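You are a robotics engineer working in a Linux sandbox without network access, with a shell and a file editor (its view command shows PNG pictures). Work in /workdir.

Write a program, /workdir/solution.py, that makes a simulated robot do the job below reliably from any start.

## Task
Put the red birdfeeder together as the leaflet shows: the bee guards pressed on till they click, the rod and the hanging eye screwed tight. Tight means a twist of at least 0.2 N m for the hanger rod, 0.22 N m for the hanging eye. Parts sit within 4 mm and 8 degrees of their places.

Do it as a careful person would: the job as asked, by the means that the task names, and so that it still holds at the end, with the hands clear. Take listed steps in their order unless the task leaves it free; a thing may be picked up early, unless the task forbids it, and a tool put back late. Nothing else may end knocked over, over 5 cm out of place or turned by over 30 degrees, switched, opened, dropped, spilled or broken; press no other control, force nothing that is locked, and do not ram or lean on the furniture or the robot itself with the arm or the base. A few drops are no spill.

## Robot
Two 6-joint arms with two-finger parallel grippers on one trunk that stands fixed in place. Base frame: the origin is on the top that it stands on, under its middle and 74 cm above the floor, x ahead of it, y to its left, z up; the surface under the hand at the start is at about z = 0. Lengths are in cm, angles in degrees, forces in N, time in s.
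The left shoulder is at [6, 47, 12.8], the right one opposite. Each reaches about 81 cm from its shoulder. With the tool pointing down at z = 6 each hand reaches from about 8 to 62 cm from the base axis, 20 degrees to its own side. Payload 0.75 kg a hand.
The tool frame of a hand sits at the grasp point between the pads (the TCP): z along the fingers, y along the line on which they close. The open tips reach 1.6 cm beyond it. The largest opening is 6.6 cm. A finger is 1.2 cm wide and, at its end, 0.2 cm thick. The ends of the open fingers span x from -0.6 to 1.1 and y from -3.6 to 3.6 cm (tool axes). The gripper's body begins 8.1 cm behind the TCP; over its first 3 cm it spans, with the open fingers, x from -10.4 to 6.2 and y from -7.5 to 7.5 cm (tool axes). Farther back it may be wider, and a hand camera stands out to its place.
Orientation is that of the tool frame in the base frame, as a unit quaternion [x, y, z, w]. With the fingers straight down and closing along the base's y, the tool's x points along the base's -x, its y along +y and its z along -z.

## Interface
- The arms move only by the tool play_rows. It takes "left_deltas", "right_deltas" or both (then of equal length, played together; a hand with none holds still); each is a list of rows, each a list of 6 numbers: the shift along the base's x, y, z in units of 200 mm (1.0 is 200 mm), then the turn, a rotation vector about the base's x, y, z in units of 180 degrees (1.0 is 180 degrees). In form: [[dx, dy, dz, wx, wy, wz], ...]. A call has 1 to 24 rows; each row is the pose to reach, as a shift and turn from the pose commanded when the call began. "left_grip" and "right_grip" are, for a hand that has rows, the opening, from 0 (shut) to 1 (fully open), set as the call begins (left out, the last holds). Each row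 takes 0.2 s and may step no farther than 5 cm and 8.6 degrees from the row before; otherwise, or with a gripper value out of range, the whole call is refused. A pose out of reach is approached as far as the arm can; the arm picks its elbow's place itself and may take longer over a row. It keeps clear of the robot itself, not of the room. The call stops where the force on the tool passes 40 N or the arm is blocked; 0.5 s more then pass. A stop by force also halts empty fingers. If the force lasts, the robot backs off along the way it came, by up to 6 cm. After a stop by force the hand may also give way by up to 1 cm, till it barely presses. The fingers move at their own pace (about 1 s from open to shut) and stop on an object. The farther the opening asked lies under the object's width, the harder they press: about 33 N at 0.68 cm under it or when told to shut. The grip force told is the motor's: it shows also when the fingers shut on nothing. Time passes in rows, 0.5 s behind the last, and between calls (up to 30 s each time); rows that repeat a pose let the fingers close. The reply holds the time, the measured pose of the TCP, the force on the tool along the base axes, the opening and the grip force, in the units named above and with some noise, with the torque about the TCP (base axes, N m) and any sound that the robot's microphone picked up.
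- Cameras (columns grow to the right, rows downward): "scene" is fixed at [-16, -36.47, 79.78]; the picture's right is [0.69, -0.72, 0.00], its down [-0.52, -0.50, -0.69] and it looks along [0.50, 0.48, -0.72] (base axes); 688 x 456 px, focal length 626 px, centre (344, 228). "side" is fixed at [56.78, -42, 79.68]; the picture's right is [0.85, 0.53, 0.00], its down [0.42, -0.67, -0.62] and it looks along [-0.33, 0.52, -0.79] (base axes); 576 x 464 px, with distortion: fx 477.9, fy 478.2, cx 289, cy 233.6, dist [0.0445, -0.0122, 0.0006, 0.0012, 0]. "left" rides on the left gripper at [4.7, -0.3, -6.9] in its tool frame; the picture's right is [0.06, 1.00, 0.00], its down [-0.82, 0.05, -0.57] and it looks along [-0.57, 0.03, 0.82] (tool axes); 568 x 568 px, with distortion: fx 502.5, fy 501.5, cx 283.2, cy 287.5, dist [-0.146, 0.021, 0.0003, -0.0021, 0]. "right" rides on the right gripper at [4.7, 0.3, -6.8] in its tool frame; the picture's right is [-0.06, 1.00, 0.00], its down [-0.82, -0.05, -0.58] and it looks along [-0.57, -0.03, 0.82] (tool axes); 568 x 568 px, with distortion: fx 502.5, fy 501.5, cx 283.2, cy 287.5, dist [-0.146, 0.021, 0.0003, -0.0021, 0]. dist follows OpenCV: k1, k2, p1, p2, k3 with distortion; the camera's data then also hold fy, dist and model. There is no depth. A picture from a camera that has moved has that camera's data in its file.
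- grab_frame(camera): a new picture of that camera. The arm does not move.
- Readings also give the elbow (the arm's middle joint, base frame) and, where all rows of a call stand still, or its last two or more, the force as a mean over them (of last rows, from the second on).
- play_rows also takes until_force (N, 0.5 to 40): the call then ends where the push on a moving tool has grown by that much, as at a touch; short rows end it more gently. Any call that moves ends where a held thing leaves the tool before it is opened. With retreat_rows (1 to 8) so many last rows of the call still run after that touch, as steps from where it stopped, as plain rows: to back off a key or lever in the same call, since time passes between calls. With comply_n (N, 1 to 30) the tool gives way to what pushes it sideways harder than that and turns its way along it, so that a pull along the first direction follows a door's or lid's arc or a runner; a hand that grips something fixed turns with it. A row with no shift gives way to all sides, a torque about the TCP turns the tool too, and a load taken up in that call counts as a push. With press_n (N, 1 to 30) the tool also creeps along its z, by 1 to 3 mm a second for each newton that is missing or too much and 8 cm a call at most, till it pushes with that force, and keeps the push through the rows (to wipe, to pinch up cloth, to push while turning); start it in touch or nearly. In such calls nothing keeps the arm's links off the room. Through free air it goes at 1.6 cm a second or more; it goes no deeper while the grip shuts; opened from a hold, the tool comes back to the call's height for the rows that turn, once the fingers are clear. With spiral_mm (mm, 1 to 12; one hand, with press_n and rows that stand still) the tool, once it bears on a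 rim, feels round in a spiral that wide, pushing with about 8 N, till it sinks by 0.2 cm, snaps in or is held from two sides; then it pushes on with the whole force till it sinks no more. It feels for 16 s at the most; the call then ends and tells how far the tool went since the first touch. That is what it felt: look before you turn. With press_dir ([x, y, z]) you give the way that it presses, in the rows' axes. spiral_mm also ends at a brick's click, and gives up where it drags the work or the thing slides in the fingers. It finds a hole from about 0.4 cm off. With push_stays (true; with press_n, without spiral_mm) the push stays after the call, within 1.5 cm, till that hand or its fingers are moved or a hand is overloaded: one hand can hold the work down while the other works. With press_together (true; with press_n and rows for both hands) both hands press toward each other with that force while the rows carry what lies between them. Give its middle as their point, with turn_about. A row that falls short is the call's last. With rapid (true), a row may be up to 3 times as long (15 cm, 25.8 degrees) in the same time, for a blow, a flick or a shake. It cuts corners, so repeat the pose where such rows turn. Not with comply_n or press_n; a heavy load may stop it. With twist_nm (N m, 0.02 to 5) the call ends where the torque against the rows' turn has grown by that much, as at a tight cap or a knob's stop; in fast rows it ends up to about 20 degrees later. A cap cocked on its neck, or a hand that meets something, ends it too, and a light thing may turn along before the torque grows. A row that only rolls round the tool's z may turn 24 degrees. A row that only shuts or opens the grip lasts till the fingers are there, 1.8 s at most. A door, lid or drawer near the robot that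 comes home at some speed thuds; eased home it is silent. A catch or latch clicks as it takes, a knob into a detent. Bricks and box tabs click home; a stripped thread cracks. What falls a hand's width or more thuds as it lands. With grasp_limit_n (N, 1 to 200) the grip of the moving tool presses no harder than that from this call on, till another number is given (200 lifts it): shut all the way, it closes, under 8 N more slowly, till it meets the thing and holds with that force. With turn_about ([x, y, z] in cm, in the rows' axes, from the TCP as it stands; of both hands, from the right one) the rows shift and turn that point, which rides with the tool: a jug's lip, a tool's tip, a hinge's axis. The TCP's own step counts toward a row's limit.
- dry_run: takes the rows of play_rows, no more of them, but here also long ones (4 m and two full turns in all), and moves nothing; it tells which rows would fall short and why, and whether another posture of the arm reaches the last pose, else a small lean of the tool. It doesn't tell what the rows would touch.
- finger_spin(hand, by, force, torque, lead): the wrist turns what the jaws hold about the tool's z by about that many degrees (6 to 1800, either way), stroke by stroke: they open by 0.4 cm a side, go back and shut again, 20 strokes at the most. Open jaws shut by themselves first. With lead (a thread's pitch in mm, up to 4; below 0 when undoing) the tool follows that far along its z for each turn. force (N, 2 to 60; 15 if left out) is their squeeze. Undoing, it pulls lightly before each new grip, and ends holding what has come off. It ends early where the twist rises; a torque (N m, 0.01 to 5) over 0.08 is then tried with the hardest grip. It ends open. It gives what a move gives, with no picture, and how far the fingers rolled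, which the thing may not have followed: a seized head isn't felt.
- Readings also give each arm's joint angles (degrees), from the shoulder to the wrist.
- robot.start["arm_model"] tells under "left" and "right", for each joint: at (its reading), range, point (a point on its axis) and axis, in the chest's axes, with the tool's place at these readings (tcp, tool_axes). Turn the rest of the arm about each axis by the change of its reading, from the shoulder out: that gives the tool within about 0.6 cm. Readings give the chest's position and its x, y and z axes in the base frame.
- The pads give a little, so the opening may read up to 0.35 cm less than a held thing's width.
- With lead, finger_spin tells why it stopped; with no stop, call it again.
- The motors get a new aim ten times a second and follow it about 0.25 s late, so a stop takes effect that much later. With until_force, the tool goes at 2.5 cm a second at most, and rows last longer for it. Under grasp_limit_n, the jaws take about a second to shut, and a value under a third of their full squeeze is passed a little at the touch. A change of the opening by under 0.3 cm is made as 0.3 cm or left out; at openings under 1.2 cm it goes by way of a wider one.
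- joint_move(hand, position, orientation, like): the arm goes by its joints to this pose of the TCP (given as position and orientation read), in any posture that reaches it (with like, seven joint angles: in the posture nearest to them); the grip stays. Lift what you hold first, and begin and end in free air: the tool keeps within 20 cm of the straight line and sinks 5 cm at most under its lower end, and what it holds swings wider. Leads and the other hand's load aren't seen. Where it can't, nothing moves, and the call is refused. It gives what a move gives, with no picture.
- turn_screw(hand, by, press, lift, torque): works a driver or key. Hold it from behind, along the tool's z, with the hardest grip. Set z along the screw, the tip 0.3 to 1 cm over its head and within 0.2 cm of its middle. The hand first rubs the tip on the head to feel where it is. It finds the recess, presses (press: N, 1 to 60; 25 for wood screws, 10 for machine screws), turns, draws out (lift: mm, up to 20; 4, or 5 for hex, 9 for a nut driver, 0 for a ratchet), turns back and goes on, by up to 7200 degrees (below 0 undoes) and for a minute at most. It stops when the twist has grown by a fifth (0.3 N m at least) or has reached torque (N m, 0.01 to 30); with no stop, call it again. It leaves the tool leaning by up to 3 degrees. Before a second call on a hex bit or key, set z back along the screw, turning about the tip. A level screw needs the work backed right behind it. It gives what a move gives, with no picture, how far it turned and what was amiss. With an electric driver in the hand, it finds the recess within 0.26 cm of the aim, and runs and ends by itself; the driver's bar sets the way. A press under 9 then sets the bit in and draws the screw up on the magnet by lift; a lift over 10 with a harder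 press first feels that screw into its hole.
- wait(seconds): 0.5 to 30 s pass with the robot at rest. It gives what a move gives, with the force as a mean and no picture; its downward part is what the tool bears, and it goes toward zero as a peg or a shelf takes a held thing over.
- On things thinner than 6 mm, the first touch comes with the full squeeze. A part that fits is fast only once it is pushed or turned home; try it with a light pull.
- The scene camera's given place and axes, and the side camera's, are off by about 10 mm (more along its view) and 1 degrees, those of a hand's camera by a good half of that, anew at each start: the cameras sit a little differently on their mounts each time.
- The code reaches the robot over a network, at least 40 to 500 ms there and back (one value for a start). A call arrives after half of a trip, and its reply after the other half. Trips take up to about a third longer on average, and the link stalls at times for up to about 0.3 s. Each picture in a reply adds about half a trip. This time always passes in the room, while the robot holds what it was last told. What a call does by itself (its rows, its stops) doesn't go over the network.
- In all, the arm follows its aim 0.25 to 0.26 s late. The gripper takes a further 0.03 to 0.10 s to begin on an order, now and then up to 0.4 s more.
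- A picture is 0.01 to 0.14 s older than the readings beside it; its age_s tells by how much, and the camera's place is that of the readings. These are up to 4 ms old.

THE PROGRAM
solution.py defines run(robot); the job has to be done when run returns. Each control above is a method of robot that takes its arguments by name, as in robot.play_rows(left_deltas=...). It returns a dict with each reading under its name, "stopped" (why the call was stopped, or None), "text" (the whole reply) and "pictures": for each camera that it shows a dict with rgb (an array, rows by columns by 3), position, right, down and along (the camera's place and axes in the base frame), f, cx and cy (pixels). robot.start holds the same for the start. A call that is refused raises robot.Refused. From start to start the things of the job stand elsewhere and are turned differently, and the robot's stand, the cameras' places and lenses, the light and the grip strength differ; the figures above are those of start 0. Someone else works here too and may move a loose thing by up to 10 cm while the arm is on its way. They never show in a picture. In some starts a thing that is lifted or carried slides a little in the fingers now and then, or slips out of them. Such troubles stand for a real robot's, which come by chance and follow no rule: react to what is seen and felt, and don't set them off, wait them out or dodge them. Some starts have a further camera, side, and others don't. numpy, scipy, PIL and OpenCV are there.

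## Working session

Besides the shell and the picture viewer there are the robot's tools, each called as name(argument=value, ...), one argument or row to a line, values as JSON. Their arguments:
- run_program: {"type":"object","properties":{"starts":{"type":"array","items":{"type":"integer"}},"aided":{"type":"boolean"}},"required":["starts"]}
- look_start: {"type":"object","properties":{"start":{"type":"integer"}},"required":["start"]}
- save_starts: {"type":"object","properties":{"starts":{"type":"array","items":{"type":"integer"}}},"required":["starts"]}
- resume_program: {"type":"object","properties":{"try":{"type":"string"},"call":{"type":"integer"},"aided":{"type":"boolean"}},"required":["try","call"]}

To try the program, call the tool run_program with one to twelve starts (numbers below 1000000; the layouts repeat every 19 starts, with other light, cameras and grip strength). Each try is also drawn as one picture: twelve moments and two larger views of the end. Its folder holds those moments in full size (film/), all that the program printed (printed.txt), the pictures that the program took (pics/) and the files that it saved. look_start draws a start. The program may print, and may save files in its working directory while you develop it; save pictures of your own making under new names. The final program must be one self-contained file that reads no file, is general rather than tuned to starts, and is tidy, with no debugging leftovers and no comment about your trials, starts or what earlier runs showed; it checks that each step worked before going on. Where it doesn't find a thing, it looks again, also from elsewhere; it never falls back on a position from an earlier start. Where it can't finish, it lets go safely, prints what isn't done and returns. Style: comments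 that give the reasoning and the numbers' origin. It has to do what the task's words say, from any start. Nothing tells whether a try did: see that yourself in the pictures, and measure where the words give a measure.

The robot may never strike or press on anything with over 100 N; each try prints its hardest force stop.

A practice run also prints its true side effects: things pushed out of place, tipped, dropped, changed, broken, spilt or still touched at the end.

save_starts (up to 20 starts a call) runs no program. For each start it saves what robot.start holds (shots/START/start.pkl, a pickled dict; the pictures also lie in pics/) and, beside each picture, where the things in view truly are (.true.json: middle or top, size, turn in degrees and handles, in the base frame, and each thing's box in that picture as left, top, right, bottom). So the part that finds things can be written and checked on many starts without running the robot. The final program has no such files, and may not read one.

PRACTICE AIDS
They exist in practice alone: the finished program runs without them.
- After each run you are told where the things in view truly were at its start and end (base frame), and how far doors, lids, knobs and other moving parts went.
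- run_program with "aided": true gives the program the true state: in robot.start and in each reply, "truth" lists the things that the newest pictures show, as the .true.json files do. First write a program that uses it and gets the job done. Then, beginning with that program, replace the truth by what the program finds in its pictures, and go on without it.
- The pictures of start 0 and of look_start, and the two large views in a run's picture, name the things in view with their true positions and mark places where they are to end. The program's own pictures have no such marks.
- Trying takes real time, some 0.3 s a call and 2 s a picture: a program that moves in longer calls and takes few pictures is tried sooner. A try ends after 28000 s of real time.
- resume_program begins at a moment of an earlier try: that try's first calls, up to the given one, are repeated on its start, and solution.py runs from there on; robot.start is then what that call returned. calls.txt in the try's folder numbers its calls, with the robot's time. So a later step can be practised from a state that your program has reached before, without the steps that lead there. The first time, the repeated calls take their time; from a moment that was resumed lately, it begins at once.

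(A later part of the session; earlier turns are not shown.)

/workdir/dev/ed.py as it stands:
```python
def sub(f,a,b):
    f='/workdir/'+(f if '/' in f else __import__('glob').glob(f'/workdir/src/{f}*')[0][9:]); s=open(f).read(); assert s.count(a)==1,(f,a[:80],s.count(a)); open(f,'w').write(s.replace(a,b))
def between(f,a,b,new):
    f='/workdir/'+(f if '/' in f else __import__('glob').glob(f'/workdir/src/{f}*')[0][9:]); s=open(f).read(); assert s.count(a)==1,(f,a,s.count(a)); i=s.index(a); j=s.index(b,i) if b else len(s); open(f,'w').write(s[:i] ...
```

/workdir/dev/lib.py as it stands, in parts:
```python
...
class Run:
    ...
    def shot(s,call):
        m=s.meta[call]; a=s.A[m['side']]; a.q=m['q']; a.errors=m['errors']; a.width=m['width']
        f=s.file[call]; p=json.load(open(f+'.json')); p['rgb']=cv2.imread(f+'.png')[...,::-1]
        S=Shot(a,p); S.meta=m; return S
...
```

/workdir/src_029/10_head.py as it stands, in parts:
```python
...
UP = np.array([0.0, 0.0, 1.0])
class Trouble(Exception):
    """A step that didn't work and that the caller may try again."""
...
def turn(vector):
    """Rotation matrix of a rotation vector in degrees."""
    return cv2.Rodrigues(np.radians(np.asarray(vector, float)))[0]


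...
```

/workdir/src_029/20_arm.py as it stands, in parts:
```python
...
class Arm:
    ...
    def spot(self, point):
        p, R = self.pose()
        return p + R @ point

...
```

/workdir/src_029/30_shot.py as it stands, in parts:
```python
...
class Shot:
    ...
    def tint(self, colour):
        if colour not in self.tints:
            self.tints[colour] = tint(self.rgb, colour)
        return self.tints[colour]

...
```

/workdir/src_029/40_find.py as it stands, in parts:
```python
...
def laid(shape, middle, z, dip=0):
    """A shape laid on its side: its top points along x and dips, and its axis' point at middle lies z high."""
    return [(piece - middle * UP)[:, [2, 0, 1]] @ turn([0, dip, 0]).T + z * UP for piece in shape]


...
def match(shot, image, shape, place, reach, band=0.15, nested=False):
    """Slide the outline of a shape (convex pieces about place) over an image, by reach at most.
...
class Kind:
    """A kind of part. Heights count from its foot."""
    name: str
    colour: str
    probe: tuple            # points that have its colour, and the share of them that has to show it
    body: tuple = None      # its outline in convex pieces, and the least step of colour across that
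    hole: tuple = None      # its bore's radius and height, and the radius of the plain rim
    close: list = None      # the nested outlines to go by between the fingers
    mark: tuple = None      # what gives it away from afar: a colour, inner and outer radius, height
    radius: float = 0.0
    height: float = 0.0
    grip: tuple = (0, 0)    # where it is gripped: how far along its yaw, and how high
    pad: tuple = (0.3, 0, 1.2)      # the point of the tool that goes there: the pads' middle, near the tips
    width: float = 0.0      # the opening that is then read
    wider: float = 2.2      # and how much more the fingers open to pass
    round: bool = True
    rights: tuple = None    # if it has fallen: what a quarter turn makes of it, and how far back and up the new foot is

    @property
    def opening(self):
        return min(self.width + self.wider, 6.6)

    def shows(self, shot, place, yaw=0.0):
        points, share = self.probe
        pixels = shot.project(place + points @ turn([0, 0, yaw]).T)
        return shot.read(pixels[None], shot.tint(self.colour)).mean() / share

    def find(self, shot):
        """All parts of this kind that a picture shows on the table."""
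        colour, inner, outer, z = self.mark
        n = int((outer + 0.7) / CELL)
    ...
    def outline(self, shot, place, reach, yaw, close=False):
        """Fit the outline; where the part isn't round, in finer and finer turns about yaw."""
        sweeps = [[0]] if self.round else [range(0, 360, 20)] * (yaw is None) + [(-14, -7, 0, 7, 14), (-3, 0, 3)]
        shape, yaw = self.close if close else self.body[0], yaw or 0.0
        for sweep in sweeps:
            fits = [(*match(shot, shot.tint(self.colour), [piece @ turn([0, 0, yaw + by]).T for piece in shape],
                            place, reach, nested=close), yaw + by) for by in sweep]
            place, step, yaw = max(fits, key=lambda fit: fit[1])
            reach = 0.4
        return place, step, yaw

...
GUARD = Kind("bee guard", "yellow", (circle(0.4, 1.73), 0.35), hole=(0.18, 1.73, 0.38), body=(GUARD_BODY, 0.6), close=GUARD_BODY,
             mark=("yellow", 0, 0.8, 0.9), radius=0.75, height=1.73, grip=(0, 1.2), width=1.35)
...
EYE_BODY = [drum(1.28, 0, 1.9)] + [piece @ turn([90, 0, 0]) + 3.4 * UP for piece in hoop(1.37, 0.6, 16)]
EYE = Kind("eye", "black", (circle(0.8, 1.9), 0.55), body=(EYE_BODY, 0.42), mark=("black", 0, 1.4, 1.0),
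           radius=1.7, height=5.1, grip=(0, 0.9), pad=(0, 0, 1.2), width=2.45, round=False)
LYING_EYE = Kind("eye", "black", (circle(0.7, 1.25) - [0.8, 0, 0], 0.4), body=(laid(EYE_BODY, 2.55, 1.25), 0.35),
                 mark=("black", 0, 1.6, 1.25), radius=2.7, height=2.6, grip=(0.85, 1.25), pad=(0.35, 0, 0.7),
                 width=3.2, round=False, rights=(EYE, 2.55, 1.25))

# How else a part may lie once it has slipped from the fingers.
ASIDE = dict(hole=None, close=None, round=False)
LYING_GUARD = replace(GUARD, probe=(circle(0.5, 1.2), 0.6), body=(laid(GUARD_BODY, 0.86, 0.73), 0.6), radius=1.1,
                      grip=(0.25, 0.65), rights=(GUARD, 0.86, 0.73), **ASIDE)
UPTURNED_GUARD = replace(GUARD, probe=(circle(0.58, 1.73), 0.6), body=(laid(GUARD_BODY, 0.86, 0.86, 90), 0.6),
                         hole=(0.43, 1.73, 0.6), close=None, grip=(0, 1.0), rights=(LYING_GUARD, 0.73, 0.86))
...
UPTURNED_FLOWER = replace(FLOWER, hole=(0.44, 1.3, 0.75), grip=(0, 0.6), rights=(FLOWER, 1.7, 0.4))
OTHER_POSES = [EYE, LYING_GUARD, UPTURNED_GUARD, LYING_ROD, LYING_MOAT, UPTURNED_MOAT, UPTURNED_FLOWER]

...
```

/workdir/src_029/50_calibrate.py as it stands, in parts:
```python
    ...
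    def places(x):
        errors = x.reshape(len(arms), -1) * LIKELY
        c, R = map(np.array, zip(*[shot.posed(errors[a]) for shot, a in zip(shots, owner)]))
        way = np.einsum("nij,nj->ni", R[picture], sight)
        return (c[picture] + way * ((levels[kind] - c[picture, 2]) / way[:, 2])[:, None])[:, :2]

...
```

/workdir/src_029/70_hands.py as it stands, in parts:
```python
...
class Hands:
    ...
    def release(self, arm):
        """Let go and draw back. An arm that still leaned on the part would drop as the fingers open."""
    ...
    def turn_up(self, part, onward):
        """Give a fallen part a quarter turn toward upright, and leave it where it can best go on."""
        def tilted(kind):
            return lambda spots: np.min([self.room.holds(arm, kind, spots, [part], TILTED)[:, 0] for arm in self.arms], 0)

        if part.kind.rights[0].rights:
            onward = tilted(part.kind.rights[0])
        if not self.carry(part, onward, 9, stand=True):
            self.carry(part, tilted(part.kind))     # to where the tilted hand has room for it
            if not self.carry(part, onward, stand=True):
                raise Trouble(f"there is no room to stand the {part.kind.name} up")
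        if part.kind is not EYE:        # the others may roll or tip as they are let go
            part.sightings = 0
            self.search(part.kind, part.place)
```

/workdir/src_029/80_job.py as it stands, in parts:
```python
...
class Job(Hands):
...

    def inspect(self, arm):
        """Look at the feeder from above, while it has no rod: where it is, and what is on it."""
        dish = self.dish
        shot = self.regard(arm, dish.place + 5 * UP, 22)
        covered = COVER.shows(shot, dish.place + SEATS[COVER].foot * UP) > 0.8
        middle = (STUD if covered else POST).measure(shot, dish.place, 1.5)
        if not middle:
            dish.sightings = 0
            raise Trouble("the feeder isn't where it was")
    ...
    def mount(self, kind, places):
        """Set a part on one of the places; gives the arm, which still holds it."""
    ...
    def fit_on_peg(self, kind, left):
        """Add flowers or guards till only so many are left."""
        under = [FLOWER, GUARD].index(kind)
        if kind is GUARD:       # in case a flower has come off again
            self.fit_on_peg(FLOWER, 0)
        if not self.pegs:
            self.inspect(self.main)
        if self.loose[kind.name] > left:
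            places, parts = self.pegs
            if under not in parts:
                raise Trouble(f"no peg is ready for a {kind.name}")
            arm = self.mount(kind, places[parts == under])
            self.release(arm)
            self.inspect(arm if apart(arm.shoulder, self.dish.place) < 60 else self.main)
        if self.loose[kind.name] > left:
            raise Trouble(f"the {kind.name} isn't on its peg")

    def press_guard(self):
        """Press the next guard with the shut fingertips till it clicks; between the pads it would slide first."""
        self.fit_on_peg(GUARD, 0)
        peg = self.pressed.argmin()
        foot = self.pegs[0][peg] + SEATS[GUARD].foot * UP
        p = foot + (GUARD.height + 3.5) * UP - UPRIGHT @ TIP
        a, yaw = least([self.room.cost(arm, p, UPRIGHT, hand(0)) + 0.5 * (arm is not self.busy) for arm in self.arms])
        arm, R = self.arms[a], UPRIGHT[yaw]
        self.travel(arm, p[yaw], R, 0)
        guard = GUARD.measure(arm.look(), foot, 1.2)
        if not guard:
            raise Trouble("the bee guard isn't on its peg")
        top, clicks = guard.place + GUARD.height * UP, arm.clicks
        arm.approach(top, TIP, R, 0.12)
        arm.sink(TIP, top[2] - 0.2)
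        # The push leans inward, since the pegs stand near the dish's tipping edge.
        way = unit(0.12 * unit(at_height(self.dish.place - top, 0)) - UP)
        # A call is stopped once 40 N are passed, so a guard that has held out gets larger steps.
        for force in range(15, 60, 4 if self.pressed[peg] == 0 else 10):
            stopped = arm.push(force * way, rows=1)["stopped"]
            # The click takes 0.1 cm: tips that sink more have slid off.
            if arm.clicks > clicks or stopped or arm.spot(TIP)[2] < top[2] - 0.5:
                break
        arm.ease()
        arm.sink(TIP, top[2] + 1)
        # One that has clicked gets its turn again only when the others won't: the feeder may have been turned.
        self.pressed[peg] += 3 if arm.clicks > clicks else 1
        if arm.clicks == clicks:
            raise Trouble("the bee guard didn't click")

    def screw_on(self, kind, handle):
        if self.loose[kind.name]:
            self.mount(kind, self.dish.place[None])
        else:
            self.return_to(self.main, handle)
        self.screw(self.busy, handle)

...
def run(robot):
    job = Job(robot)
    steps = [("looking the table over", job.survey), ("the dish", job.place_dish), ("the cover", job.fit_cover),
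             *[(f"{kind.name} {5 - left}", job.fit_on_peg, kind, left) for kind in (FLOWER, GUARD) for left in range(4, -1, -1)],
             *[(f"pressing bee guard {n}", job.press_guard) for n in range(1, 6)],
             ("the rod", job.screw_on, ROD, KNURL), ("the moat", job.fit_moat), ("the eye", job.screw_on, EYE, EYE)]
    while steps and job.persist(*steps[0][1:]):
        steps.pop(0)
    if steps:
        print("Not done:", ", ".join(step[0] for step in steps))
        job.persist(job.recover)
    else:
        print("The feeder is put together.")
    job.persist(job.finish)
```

View /tmp/a.png

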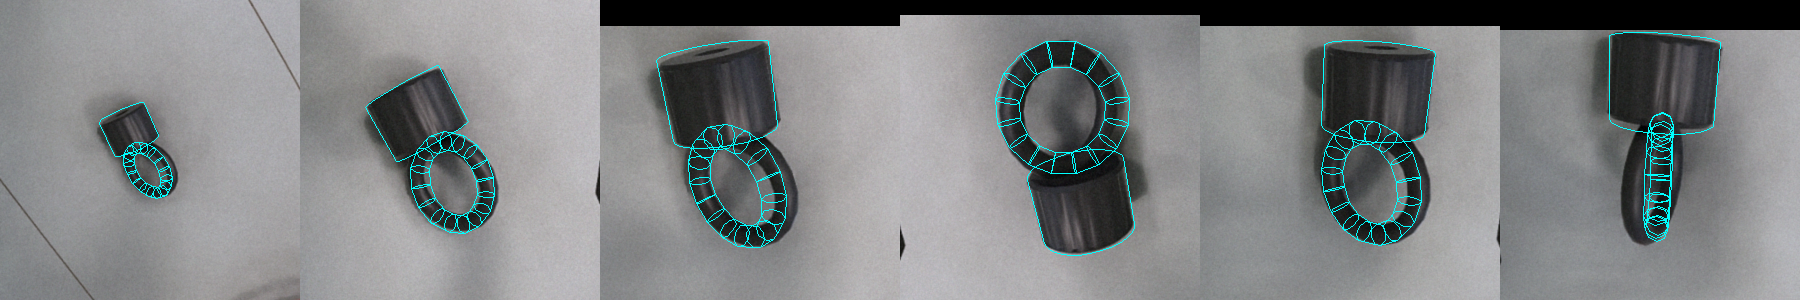

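```bash
cd /workdir && cat runs/02[0-9]_start*/log.txt | grep heard | sed 's/^ *[0-9]* [0-9]* [lr] \([a-z_<]*\) .*heard: \([a-z]*\).*/\1 \2/' | sort | uniq -c; cd dev; python3 - <<'E'
from ed import *
sub('40','''    close: list = None ''','''    others: tuple = ()      # other outlines that it may show instead
    close: list = None ''')
sub('40','''        shape, yaw = self.close if close else self.body[0], yaw or 0.0
        for sweep in sweeps:
            fits = [(*match(shot, shot.tint(self.colour), [piece @ turn([0, 0, yaw + by]).T for piece in shape],
                            place, reach, nested=close), yaw + by) for by in sweep]
''','''        shapes, yaw = [self.close] if close else [self.body[0], *self.others], yaw or 0.0
        for sweep in sweeps:
            fits = [(*match(shot, shot.tint(self.colour), [piece @ turn([0, 0, yaw + by]).T for piece in shape],
                            place, reach, nested=close), yaw + by) for by in sweep for shape in shapes]
''')
sub('40','''grip=(0.85, 1.25), pad=(0.35, 0, 0.7),
                 width=3.2, round=False''','''grip=(-1.4, 1.05), pad=(0.3, 0, 0.9),
                 width=2.45, round=False''')
sub('40','''ASIDE = dict(hole=None, close=None, round=False)
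''','''ASIDE = dict(hole=None, close=None, round=False)
ROLLED_EYE = replace(LYING_EYE, others=[laid([piece @ turn([0, 0, roll]) for piece in EYE_BODY], 2.55, 1.25)
                                        for roll in range(30, 180, 30)])
''')
sub('40','OTHER_POSES = [EYE, ','OTHER_POSES = [EYE, ROLLED_EYE, ')
sub('70','''        if part.kind.rights[0].rights:
            onward''','''        sure = part.kind is LYING_EYE       # the others may roll or tip as they are let go
        if part.kind.rights[0].rights:
            onward''')
sub('70','''        if part.kind is not EYE:        # the others may roll or tip as they are let go
''','''        if not sure:
''')
sub('80','''            arm = self.mount(kind, places[parts == under])
            self.release(arm)
''','''            clicks, arm = self.clicks, self.mount(kind, places[parts == under])
            if self.clicks > clicks:        # a guard that goes easily may snap home as it is set on
                self.pressed[np.linalg.norm(places - arm.spot(arm.held), axis=1).argmin()] += 3
            self.release(arm)
''')
sub('80','''    def inspect(self, arm):''','''    @property
    def clicks(self):
        return sum(arm.clicks for arm in self.arms)

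    def inspect(self, arm):''')
sub('80','''    def press_guard(self):
        """Press the next guard with the shut fingertips till it clicks; between the pads it would slide first."""
        self.fit_on_peg(GUARD, 0)
''','''    def press_guard(self, nth):
        """Press the next guard with the shut fingertips till it clicks; between the pads it would slide first."""
        self.fit_on_peg(GUARD, 0)
        if self.clicks >= nth or self.pressed.min() > 3:
            return
''')
sub('80','''top, clicks = guard.place + GUARD.height * UP, arm.clicks''','''top = guard.place + GUARD.height * UP''')
sub('80','''            if arm.clicks > clicks or stopped''','''            if self.clicks >= nth or stopped''')
between('80','''        # One that has clicked gets its turn''','''    def screw_on''','''        # One that has clicked gets its turn again only when the others won't: the feeder may have been turned.
        # Once all have borne 40 N after that, they are home, and a click has gone unheard.
        self.pressed[peg] += 3 if self.clicks >= nth else 1
        if self.clicks < nth and self.pressed.min() <= 3:
            raise Trouble("the bee guard didn't click")

''')
sub('80','job.press_guard) for n','job.press_guard, n) for n')
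E
grep -n "clicks" ../src/20_arm.py; cat x1.py | head -30
```

```text
      4 grip<drop thud
    269 push<press_guard snap
      1 wiggle<lower snap
45:        self.clicks = 0
60:        self.clicks += any(word in reply["text"].partition("heard")[2] for word in ("snap", "click"))

def _exp(robot):
    job = Job(robot); job.persist(job.survey)
    def drop(kind, z, lean):
        part = max(job.known(kind), key=lambda p: min(apart(p.place, o.place) - o.kind.radius for o in job.room.parts if o is not p) - abs(apart(p.place, job.nearest(p.place).shoulder) - 40) / 3)
        arm = job.nearest(part.place); cost = job.room.grips(arm, part); R = AXES[least(cost)]
        job.pick(arm, part, R); job.lift(arm, z)
        if lean: arm.move(arm.pose()[0], turn(R[:, 1] * lean) @ R)
        arm.grip(6.6); arm.load = None; arm.grip(6.6)
        shot = job.regard(arm, part.place, 28); arm.grip(6.6)
        T = sorted([t for t in _S['truth'] if t['name'] == _TN[kind.name] and all(apart(t['centre'], o.place) > 1.2 for o in job.room.parts)], key=lambda t: apart(t['centre'], part.place))
        say('DROPPED', kind.name, z, lean, part.place, T[:1], 'shot', shot.call)
        if T and T[0]['tilt'] > 20:
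            spot = at_height(T[0]['centre'], 0)
            for yaw in (0, 100, 200):
                Rr = tool_axes(wrap(bearing(spot - arm.shoulder) + yaw - 100), -20)
                try: job.travel(arm, spot + 1.0 * UP - 7 * Rr[:, 2] + (4 * UP if kind is ROD else 0), Rr, 6.6); arm.look()
                except Trouble: pass
    for kind, z, lean in ((GUARD, 2, 0), (GUARD, 5, 0), (GUARD, 8, 10), (GUARD, 3, 35), (FLOWER, 3, 0), (FLOWER, 8, 0), (FLOWER, 8, 25), (MOAT, 12, 0), (ROD, 2.5, 0)):
        try: drop(kind, z, lean)
        except Trouble as t: say('TROUBLE', t); job.recover()
_run0 = _exp
```

```bash
cd /workdir; ls; wc -l src/*; cat build.sh
```

```text
__pycache__
build.sh
dev
pics
runs
shots
solution.py
src
src_020
src_023
src_025
src_028
src_029
start0
   62 src/10_head.py
  329 src/20_arm.py
   73 src/30_shot.py
  260 src/40_find.py
   81 src/50_calibrate.py
  150 src/60_room.py
  265 src/70_hands.py
  416 src/80_job.py
 1636 total
#!/bin/bash
# ./build.sh            -> final program
# ./build.sh dev [STOP] -> with logging (stop before step STOP)
# ./build.sh resume RUNDIR STEP [STOP] -> with logging, resuming at a step's saved state (prints the call to resume from)
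cd /workdir
if [ -z "$1" ]; then cat src/*.py | grep -v DBG > solution.py
else cat src/*.py dev/trace.py > solution.py
  if [ "$1" = dev ] && [ -n "$2" ]; then echo "STOP = $2" >> solution.py; fi
  if [ "$1" = resume ]; then python3 - "$2" "$3" "$4" >> solution.py <<'P'
import sys,glob,base64,zlib
d,step,stop=sys.argv[1:]
f=glob.glob(f'runs/{d}/state_{int(step):02d}_*.z')[0]; call=int(f[:-2].split('_')[-1])
print('RESUME = (%d, %d, %r, %r)'%(int(step),call,base64.b64encode(open(f,'rb').read()),base64.b64encode(zlib.compress(open(f'runs/{d}/start.pkl','rb').read()))))
if stop: print('STOP =',stop)
print('resume from call',call,file=sys.stderr)
P
  fi
fi
[ -n "$1" ] && echo "$EXTRA" >> solution.py
python3 -m py_compile solution.py
```

```bash
cd /workdir; cat src/10_head.py src/20_arm.py
```

```text
from dataclasses import dataclass, replace

import cv2
import numpy as np
from scipy.spatial.transform import Rotation

UP = np.array([0.0, 0.0, 1.0])


class Trouble(Exception):
    """A step that didn't work and that the caller may try again."""


def unit(v):
    return v / np.linalg.norm(v, axis=-1, keepdims=True)


def turn(vector):
    """Rotation matrix of a rotation vector in degrees."""
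    return cv2.Rodrigues(np.radians(np.asarray(vector, float)))[0]


def turn_of(matrix):
    """Rotation vector in degrees of a rotation matrix."""
    return Rotation.from_matrix(matrix).as_rotvec(degrees=True)


def heading(degrees):
    return np.array([np.cos(np.radians(degrees)), np.sin(np.radians(degrees)), 0.0])


def bearing(v):
    return float(np.degrees(np.arctan2(v[1], v[0])))


def wrap(degrees, period=360.0):
    return (degrees + period / 2) % period - period / 2


def ramp(value, low, high):
    return np.clip((value - low) / (high - low), 0, 1)


def at_height(p, z):
    return np.array([p[0], p[1], z], float)


def apart(a, b):
    """Distance as seen from above."""
    return float(np.hypot(a[0] - b[0], a[1] - b[1]))


def least(costs):
    """The index of the lowest cost."""
    return np.unravel_index(np.argmin(costs), np.shape(costs))


def tool_axes(yaw, lean=0.0):
    """Fingers down and the camera looking toward yaw; lean swings the tips that way."""
    return turn([0, 0, yaw]) @ turn([0, 180 - lean, 0])


# ------------------------------------------------------------------ the arms

MOVING = [0, 1, 3, 4, 5, 6]      # the third of the seven readings is no joint here
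# Half the angle by which each joint trails its command through friction, in
# degrees, measured by moving to and fro in small steps.
SLACK = np.array([0.27, 0.52, 0.44, 0.12, 0.10, 0.20])
# The degrees by which a joint sags under the arm's weight, for each cm that a degree of it lifts the tool.
SAG = 1.15
# N m for each degree that a joint is commanded beyond its place, measured by pressing.
STIFFNESS = np.array([2.0, 4.3, 4.3, 1.3, 1.6, 1.3])
# The most that is asked between shoulder and wrist, in cm; the straight arm has 60.6.
STRETCH = 59.3
# What the readings don't know of an arm, and how large each error tends to be: the zero of the
# six joints and the tilt of its foot (degrees), the place of its foot (cm), and the place (cm)
# and turn (degrees) of the camera on its mount.
LIKELY = np.array([1.5, 0.5, 0.5, 3, 1.5, 4] + [0.3] * 5 + [0.6] * 6)


def camera_of(picture):
    axes = np.c_[picture["right"], picture["down"], picture["along"]]
    return np.array(picture["position"], float), Rotation.from_matrix(axes).as_matrix()


class Arm:
    """One arm: its kinematics, the errors of its readings, and moves in true coordinates."""

    def __init__(self, robot, side):
        self.robot, self.side = robot, side
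        model, start = robot.start["arm_model"][side], robot.start
        chest = np.array(start["chest position"])
        self.q0 = np.array(model["at"])[MOVING]
        self.limits = np.array(model["range"])[MOVING]
        self.points = np.array(model["point"])[MOVING] + chest
        self.axes = unit(np.array(model["axis"])[MOVING])
        self.tcp0 = np.array(model["tcp"]) + chest
        self.tool0 = Rotation.from_matrix(np.array(model["tool_axes"]).T).as_matrix()
        self.shoulder = self.points[1]
        self.clockwise = np.sign(self.axes[5] @ self.tool0[:, 2])       # the arms count in mirror image
        self.links = np.linalg.norm(np.diff(np.r_[self.points[[1, 2, 4]], [self.tcp0]], axis=0), axis=1)
        self.errors = np.zeros(len(LIKELY))
        self.trail = np.zeros(6)        # where each joint's command lies within its slack
        self.strain = np.zeros(6)       # the share of each command that makes the present push
        # The part in the hand, its foot in the tool frame, and tool axes with which it stands upright.
        self.load = self.held = self.upright = None
        self.clicks = 0
        self.take(start)
        self.command = self.q.copy()
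        c, R = camera_of(start["pictures"][side])
        self.camera = (c - self.read_p) @ self.read_R, self.read_R.T @ R      # in the tool frame, as read

    def take(self, reply):
        """Keep the readings of a reply."""
        side = self.side
        self.read_p = np.array(reply[side + "_position"], float)
        self.read_R = Rotation.from_quat(reply[side + "_orientation"]).as_matrix()
        self.q = np.array(reply[side + "_joint angles"], float)[MOVING]
        self.width = reply[side + "_grip_width"]
        self.force = np.array(reply[side + "_ft_force"], float)
        self.torque = np.array(reply[side + "_ft_torque"], float)
        self.clicks += any(word in reply["text"].partition("heard")[2] for word in ("snap", "click"))

    def chain(self, q):
        """Tool pose, and a point and the direction of each joint's axis, at angles q."""
        R, t, points, axes = np.eye(3), np.zeros(3), [], []
        for point, axis, angle in zip(self.points, self.axes, q - self.q0):
            points.append(R @ point + t)
            axes.append(R @ axis)
            step = turn(axis * angle)
            t, R = t + R @ (point - step @ point), R @ step
        return R @ self.tcp0 + t, R @ self.tool0, np.array(points), np.array(axes)

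    def jacobian(self, q):
        """Tool shift (cm) and turn (degrees) per degree of each joint."""
        p, _, points, axes = self.chain(q)
        return np.vstack([np.radians(np.cross(axes, p - points)).T, axes.T])

    def solve(self, p, R, q):
        """True joint angles near q for a pose, or None where there are none."""
        q = np.array(q, float)
        for _ in range(40):
            p1, R1 = self.chain(q)[:2]
            miss = np.r_[p - p1, turn_of(R @ R1.T)]
            if np.abs(miss).max() < 1e-3:
                return q
            J = self.jacobian(q)
            step = np.linalg.solve(J.T @ J + 1e-5 * np.eye(6), J.T @ miss)
            q += step * min(1.0, 25 / np.abs(step).max())
        return None

    def wrist(self, p, R):
        """From the shoulder to the wrist."""
        return p - self.links[2] * R[..., 2] - self.shoulder

    def awkward(self, p, R):
        """How hard the arm finds these poses, from 0 to about 1; infinite near a joint's limit."""
        wrist, along = self.wrist(p, R), R[..., 2]
        far, across = np.linalg.norm(wrist, axis=-1), unit(np.cross(UP, wrist))
        dip = np.arccos(np.minimum(far / self.links[:2].sum(), 1))[..., None]
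        forearm = np.cos(dip) * unit(wrist) + np.sin(dip) * np.cross(across, unit(wrist))
        hinge = np.cross(forearm, along)
        bend = np.degrees(np.arccos(np.clip((forearm * along).sum(-1), -1, 1)))
        twist = np.degrees(np.arctan2((along * across).sum(-1), (hinge * across).sum(-1)))
        roll = np.degrees(np.arctan2((hinge * R[..., 0]).sum(-1), (hinge * R[..., 1]).sum(-1)))
        fine = (far > 16) & (far < STRETCH) & (bend > 25) & (bend < 118) & (abs(twist) < 110) & (abs(roll) < 155)
        return np.where(fine, (roll / 155) ** 2 + 0.5 * ramp(far, STRETCH - 5, STRETCH), np.inf)

    def within_reach(self, p, R):
        """The pose's place, drawn in toward the shoulder as far as the arm's length asks."""
        wrist = self.wrist(p, R)
        most = np.sqrt((STRETCH + 0.5) ** 2 - wrist[2] ** 2)
        return p - at_height(wrist, 0) * max(1 - most / np.hypot(*wrist[:2]), 0)

    def corrected(self, joints, p, R, errors):
        """Where a pose that was read with the joints' axes at joints lies under these errors."""
        for point, axis, angle in zip(joints[0][::-1], joints[1][::-1], errors[5::-1]):
            step = turn(axis * angle)
            p, R = point + step @ (p - point), step @ R
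        tilt = turn([errors[6], errors[7], 0])
        return self.shoulder + errors[8:11] + tilt @ (p - self.shoulder), tilt @ R

    def pose(self):
        return self.corrected(self.chain(self.q)[2:], self.read_p, self.read_R, self.errors)

    def reckon(self):
        """Make sure of the commanded pose. Rows are relative to it, and a stop moves it untold."""
        p0, R0 = self.chain(self.q)[:2]
        p1, R1 = self.chain(self.command)[:2]
        turned = Rotation.from_matrix(R1 @ R0.T @ self.read_R)
        try:
            self.take(self.robot.joint_move(
                hand=self.side, position=(self.read_p + p1 - p0).tolist(),
                orientation=turned.as_quat().tolist(), like=np.insert(self.q, 2, 0).tolist()))
        except self.robot.Refused:
            pass

    def play(self, commands, opening=None, **options):
        """Command these joint angles in turn, in as few rows as the rows' limits allow."""
        if opening is not None:
            options[self.side + "_grip"] = float(np.clip(opening / 6.6, 0, 1))
        way = [self.command]
        for q in commands:
            (p0, R0), (p1, R1) = self.chain(way[-1])[:2], self.chain(q)[:2]
            if np.allclose(q[:5], way[-1][:5]):
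                size = abs(q[5] - way[-1][5]) / 23.5
            else:
                size = max(np.linalg.norm(p1 - p0) / 4.7, np.linalg.norm(turn_of(R1 @ R0.T)) / 8.3)
            way += list(np.linspace(way[-1], q, int(size) + 2)[1:])
        for first in range(0, len(way) - 1, 24):
            part, lag = np.array(way[first:first + 25]), self.command - self.q
            (p0, R0), *poses = [self.chain(q)[:2] for q in part]
            rows = [np.r_[(p - p0) / 20, turn_of(R @ R0.T) / 180].tolist() for p, R in poses]
            reply = self.robot.play_rows(**{self.side + "_deltas": rows}, **options)
            self.take(reply)
            self.command = part[-1]
            if "out of reach" in reply["text"]:
                # A row that falls short ends the call, and the command stays where the arm could get to.
                self.command, reply["stopped"] = self.q + lag, "out of reach"
            elif reply["stopped"] and "until_force" in options:
                # The command stays on the way, as far along as the tool got.
                fine = np.concatenate([np.linspace(a, b, 30) for a, b in zip(part, part[1:])])
                self.command = fine[np.linalg.norm(fine - self.q - lag, axis=1).argmin()]
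            elif reply["stopped"]:
                # Any other stop makes the measured pose the commanded one, which ends any push.
                self.command, self.strain, self.trail = self.q.copy(), np.zeros(6), np.zeros(6)
            if reply["stopped"]:
                break
        return reply

    def go(self, goals, opening=None, **options):
        """Take the joints through these readings, adding the slack wherever one turns back.

        Close by, the sag stays what it is now; farther off, it is better told from the levers.
        """
        q, trail, commands = self.q, self.trail, []
        sag = self.command - self.strain - self.q - trail * SLACK
        for goal in goals:
            trail = np.clip(trail + (goal - q) / 0.04, -1, 1)
            far = ramp(abs(goal - self.q)[:3].max(), 10, 20)
            commands.append(goal + (1 - far) * sag + far * SAG * self.jacobian(goal)[2] + trail * SLACK)
            q = goal
        self.trail, self.strain = trail, np.zeros(6)
        return self.play(commands, opening, **options)

    def roll(self, p, R):
        """The tool's yaw against the arm's own direction, which is what the last joint has to give."""
        return wrap(bearing(-R[:, 0]) - bearing(p - self.shoulder))

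    def line(self, start, goal, step=4.2):
        """Poses on the straight line to goal, turning the way round that the wrist allows."""
        (p0, R0), (p1, R1) = start, goal
        roll = self.roll(p1, R1) - self.roll(p0, R0)
        spin = (wrap(roll) if abs(roll) > 345 else roll) + wrap(bearing(p1 - self.shoulder) - bearing(p0 - self.shoulder))
        swing = turn_of(turn([0, 0, -spin]) @ R1 @ R0.T)
        n = int(max(np.linalg.norm(p1 - p0) / step, np.hypot(spin, np.linalg.norm(swing)) / 7.5)) + 1
        return [(p0 + (p1 - p0) * s, turn([0, 0, spin * s]) @ turn(swing * s) @ R0)
                for s in np.arange(1, n + 1) / n]

    def follow(self, path, opening=None, **options):
        """Take the true tool through a list of poses."""
        q = here = self.solve(*self.pose(), self.q + self.errors[:6])
        goals = []
        for p, R in path:
            q = self.solve(p, R, q)
            if q is None or (q - self.errors[:6] < self.limits[:, 0]).any() or (q - self.errors[:6] > self.limits[:, 1]).any():
                raise Trouble("a pose is out of reach")
            goals.append(self.q + q - here)
        return self.go(goals, opening, **options)

    def move(self, p, R=None, step=4.2, opening=None, **options):
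        here = self.pose()
        goal = np.asarray(p, float), here[1] if R is None else R
        return self.follow(self.line(here, goal, step), opening, **options)

    def spot(self, point):
        p, R = self.pose()
        return p + R @ point

    def arc(self, spot):
        """The way a point of the tool goes for each cm that the shoulder lets it sink."""
        _, _, points, axes = self.chain(self.q + self.errors[:6])
        way = np.cross(axes[1], spot - points[1])
        return -way / way[2]

    def wrist_step(self, spot, shift):
        """The turn of the two wrist joints that shifts a spot of the tool so far across."""
        _, _, points, axes = self.chain(self.q + self.errors[:6])
        lever = np.radians(np.cross(axes[3:5], spot - points[3:5]))[:, :2].T
        return np.r_[0, 0, 0, np.linalg.solve(lever, shift[:2]), 0]

    def aim(self, target, point, within):
        """Set a point of the tool where sinking will bring it to target.

        Only the wrist moves: its joints stick least, and 3 mm at the tips are under a degree for them.
        """
        for _ in range(4):
            spot = self.spot(point)
            miss = target - spot - self.arc((spot + target) / 2) * (spot[2] - target[2])
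            if np.linalg.norm(miss) < within:
                break
            change = np.clip(0.8 * self.wrist_step(spot, miss), -2, 2)
            self.go([self.q + np.where(abs(change) < 0.06, 0, change)])

    def wiggle(self, target, point):
        """Work a point that bears on a rim round target, so that it drops in. Twisting to and fro
        uses up the friction, which would otherwise drag the light feeder along."""
        spot, commands = self.spot(point), []
        for k in range(1, 17):
            change = self.wrist_step(spot, target - spot + 0.35 * min(k / 8, (16 - k) / 2, 1) * heading(55 * k))
            change[5] = 7 * np.sin(k * np.pi / 2)
            commands.append(self.command + change)
        self.play(commands)

    def nod(self, height, opening=None):
        """Raise or lower the tool by the shoulder alone: one sliding joint gives a clean arc, three give a zigzag."""
        change, n = np.eye(6)[1] * height / self.jacobian(self.q)[2, 1], int(abs(height) / 0.5) + 1
        self.go([self.q + change * k / n for k in range(1, n + 1)], opening)

    def sink(self, point, z):
        """Take a point of the tool to the height z, or down onto what it meets; gives how far above z it ends.

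        The soft arm presses with 9 N for each cm too far, so 1.6 cm at a time need no stop on force.
        """
        for _ in range(3 + int(abs(self.spot(point)[2] - z) / 1.6)):
            depth = min(self.spot(point)[2] - z, 1.6)
            self.nod(-depth)
            if abs(self.spot(point)[2] - z) < 0.27 or self.force[2] > 7 and depth > 0:        # friction reads as up to 3 N
                break
        return self.spot(point)[2] - z

    def above(self, target, point, R, height):
        """The pose from which a point of the tool sinks by height onto target, and ends with the axes R."""
        p = target - R @ point
        raised = turn(unit(np.cross(self.wrist(p, R), UP)) * np.degrees(height / apart(target, self.shoulder)))
        return self.shoulder + raised @ (p - self.shoulder), raised @ R

    def approach(self, target, point, R, within, opening=None):
        """Bring a point of the tool 0.5 cm over target, ready to sink.

        A move alone may land 0.6 cm too low, and 1.4 cm with the arm stretched out.
        """
        self.move(*self.above(target, point, R, 1.1 + ramp(apart(target, self.shoulder), 38, 60)), step=2.0, opening=opening)
        if self.force[2] > 20:
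            raise Trouble(f"something is under the {self.side} hand")
        self.sink(point, target[2] + 0.5)
        self.aim(target, point, within)

    def push(self, force, rows=3, **options):
        """Bear with this force on what the tool rests on, by commanding the soft joints beyond it.

        At rest on something, friction fades from the joints, so their slack is let out too.
        """
        strain = np.degrees(self.jacobian(self.q)[:3]).T @ force / 100 / STIFFNESS
        goal = self.command + strain - self.strain - self.trail * SLACK
        self.strain, self.trail = strain, np.zeros(6)
        return self.play(list(np.linspace(self.command, goal, rows + 1)[1:]) + [goal] * 2, **options)

    def bear(self, force):
        """Push, and make good once or twice what the reading shows to be missing along the push."""
        asked = np.array(force, float)
        for _ in range(3):
            reply = self.push(asked)
            missing = (force + self.force) @ unit(asked)
            if reply["stopped"] or abs(missing) < 2.5:
                break
            asked += missing * unit(asked)
        return reply

    def ease(self):
        """Stop pushing or leaning, where the tool has got to: command just what bears the arm's weight."""
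        self.strain, self.trail = np.zeros(6), np.zeros(6)
        self.play(np.linspace(self.command, self.q + SAG * self.jacobian(self.q)[2], 3)[1:])

    def spin(self, degrees, step=23.0, **options):
        """Turn the last joint alone, clockwise; any push stays."""
        goal = self.command.copy()
        goal[5] += degrees * self.clockwise
        return self.play(np.linspace(self.command, goal, int(abs(degrees) / step) + 2)[1:], **options)

    def spin_left(self):
        """How far the last joint can still turn clockwise, short of its limit of 175 degrees."""
        return 165 - self.q[5] * self.clockwise

    def grip(self, opening, **options):
        return self.play([self.command], opening, **options)

    def look(self):
        return Shot(self, self.robot.grab_frame(camera=self.side)["pictures"][self.side])
```

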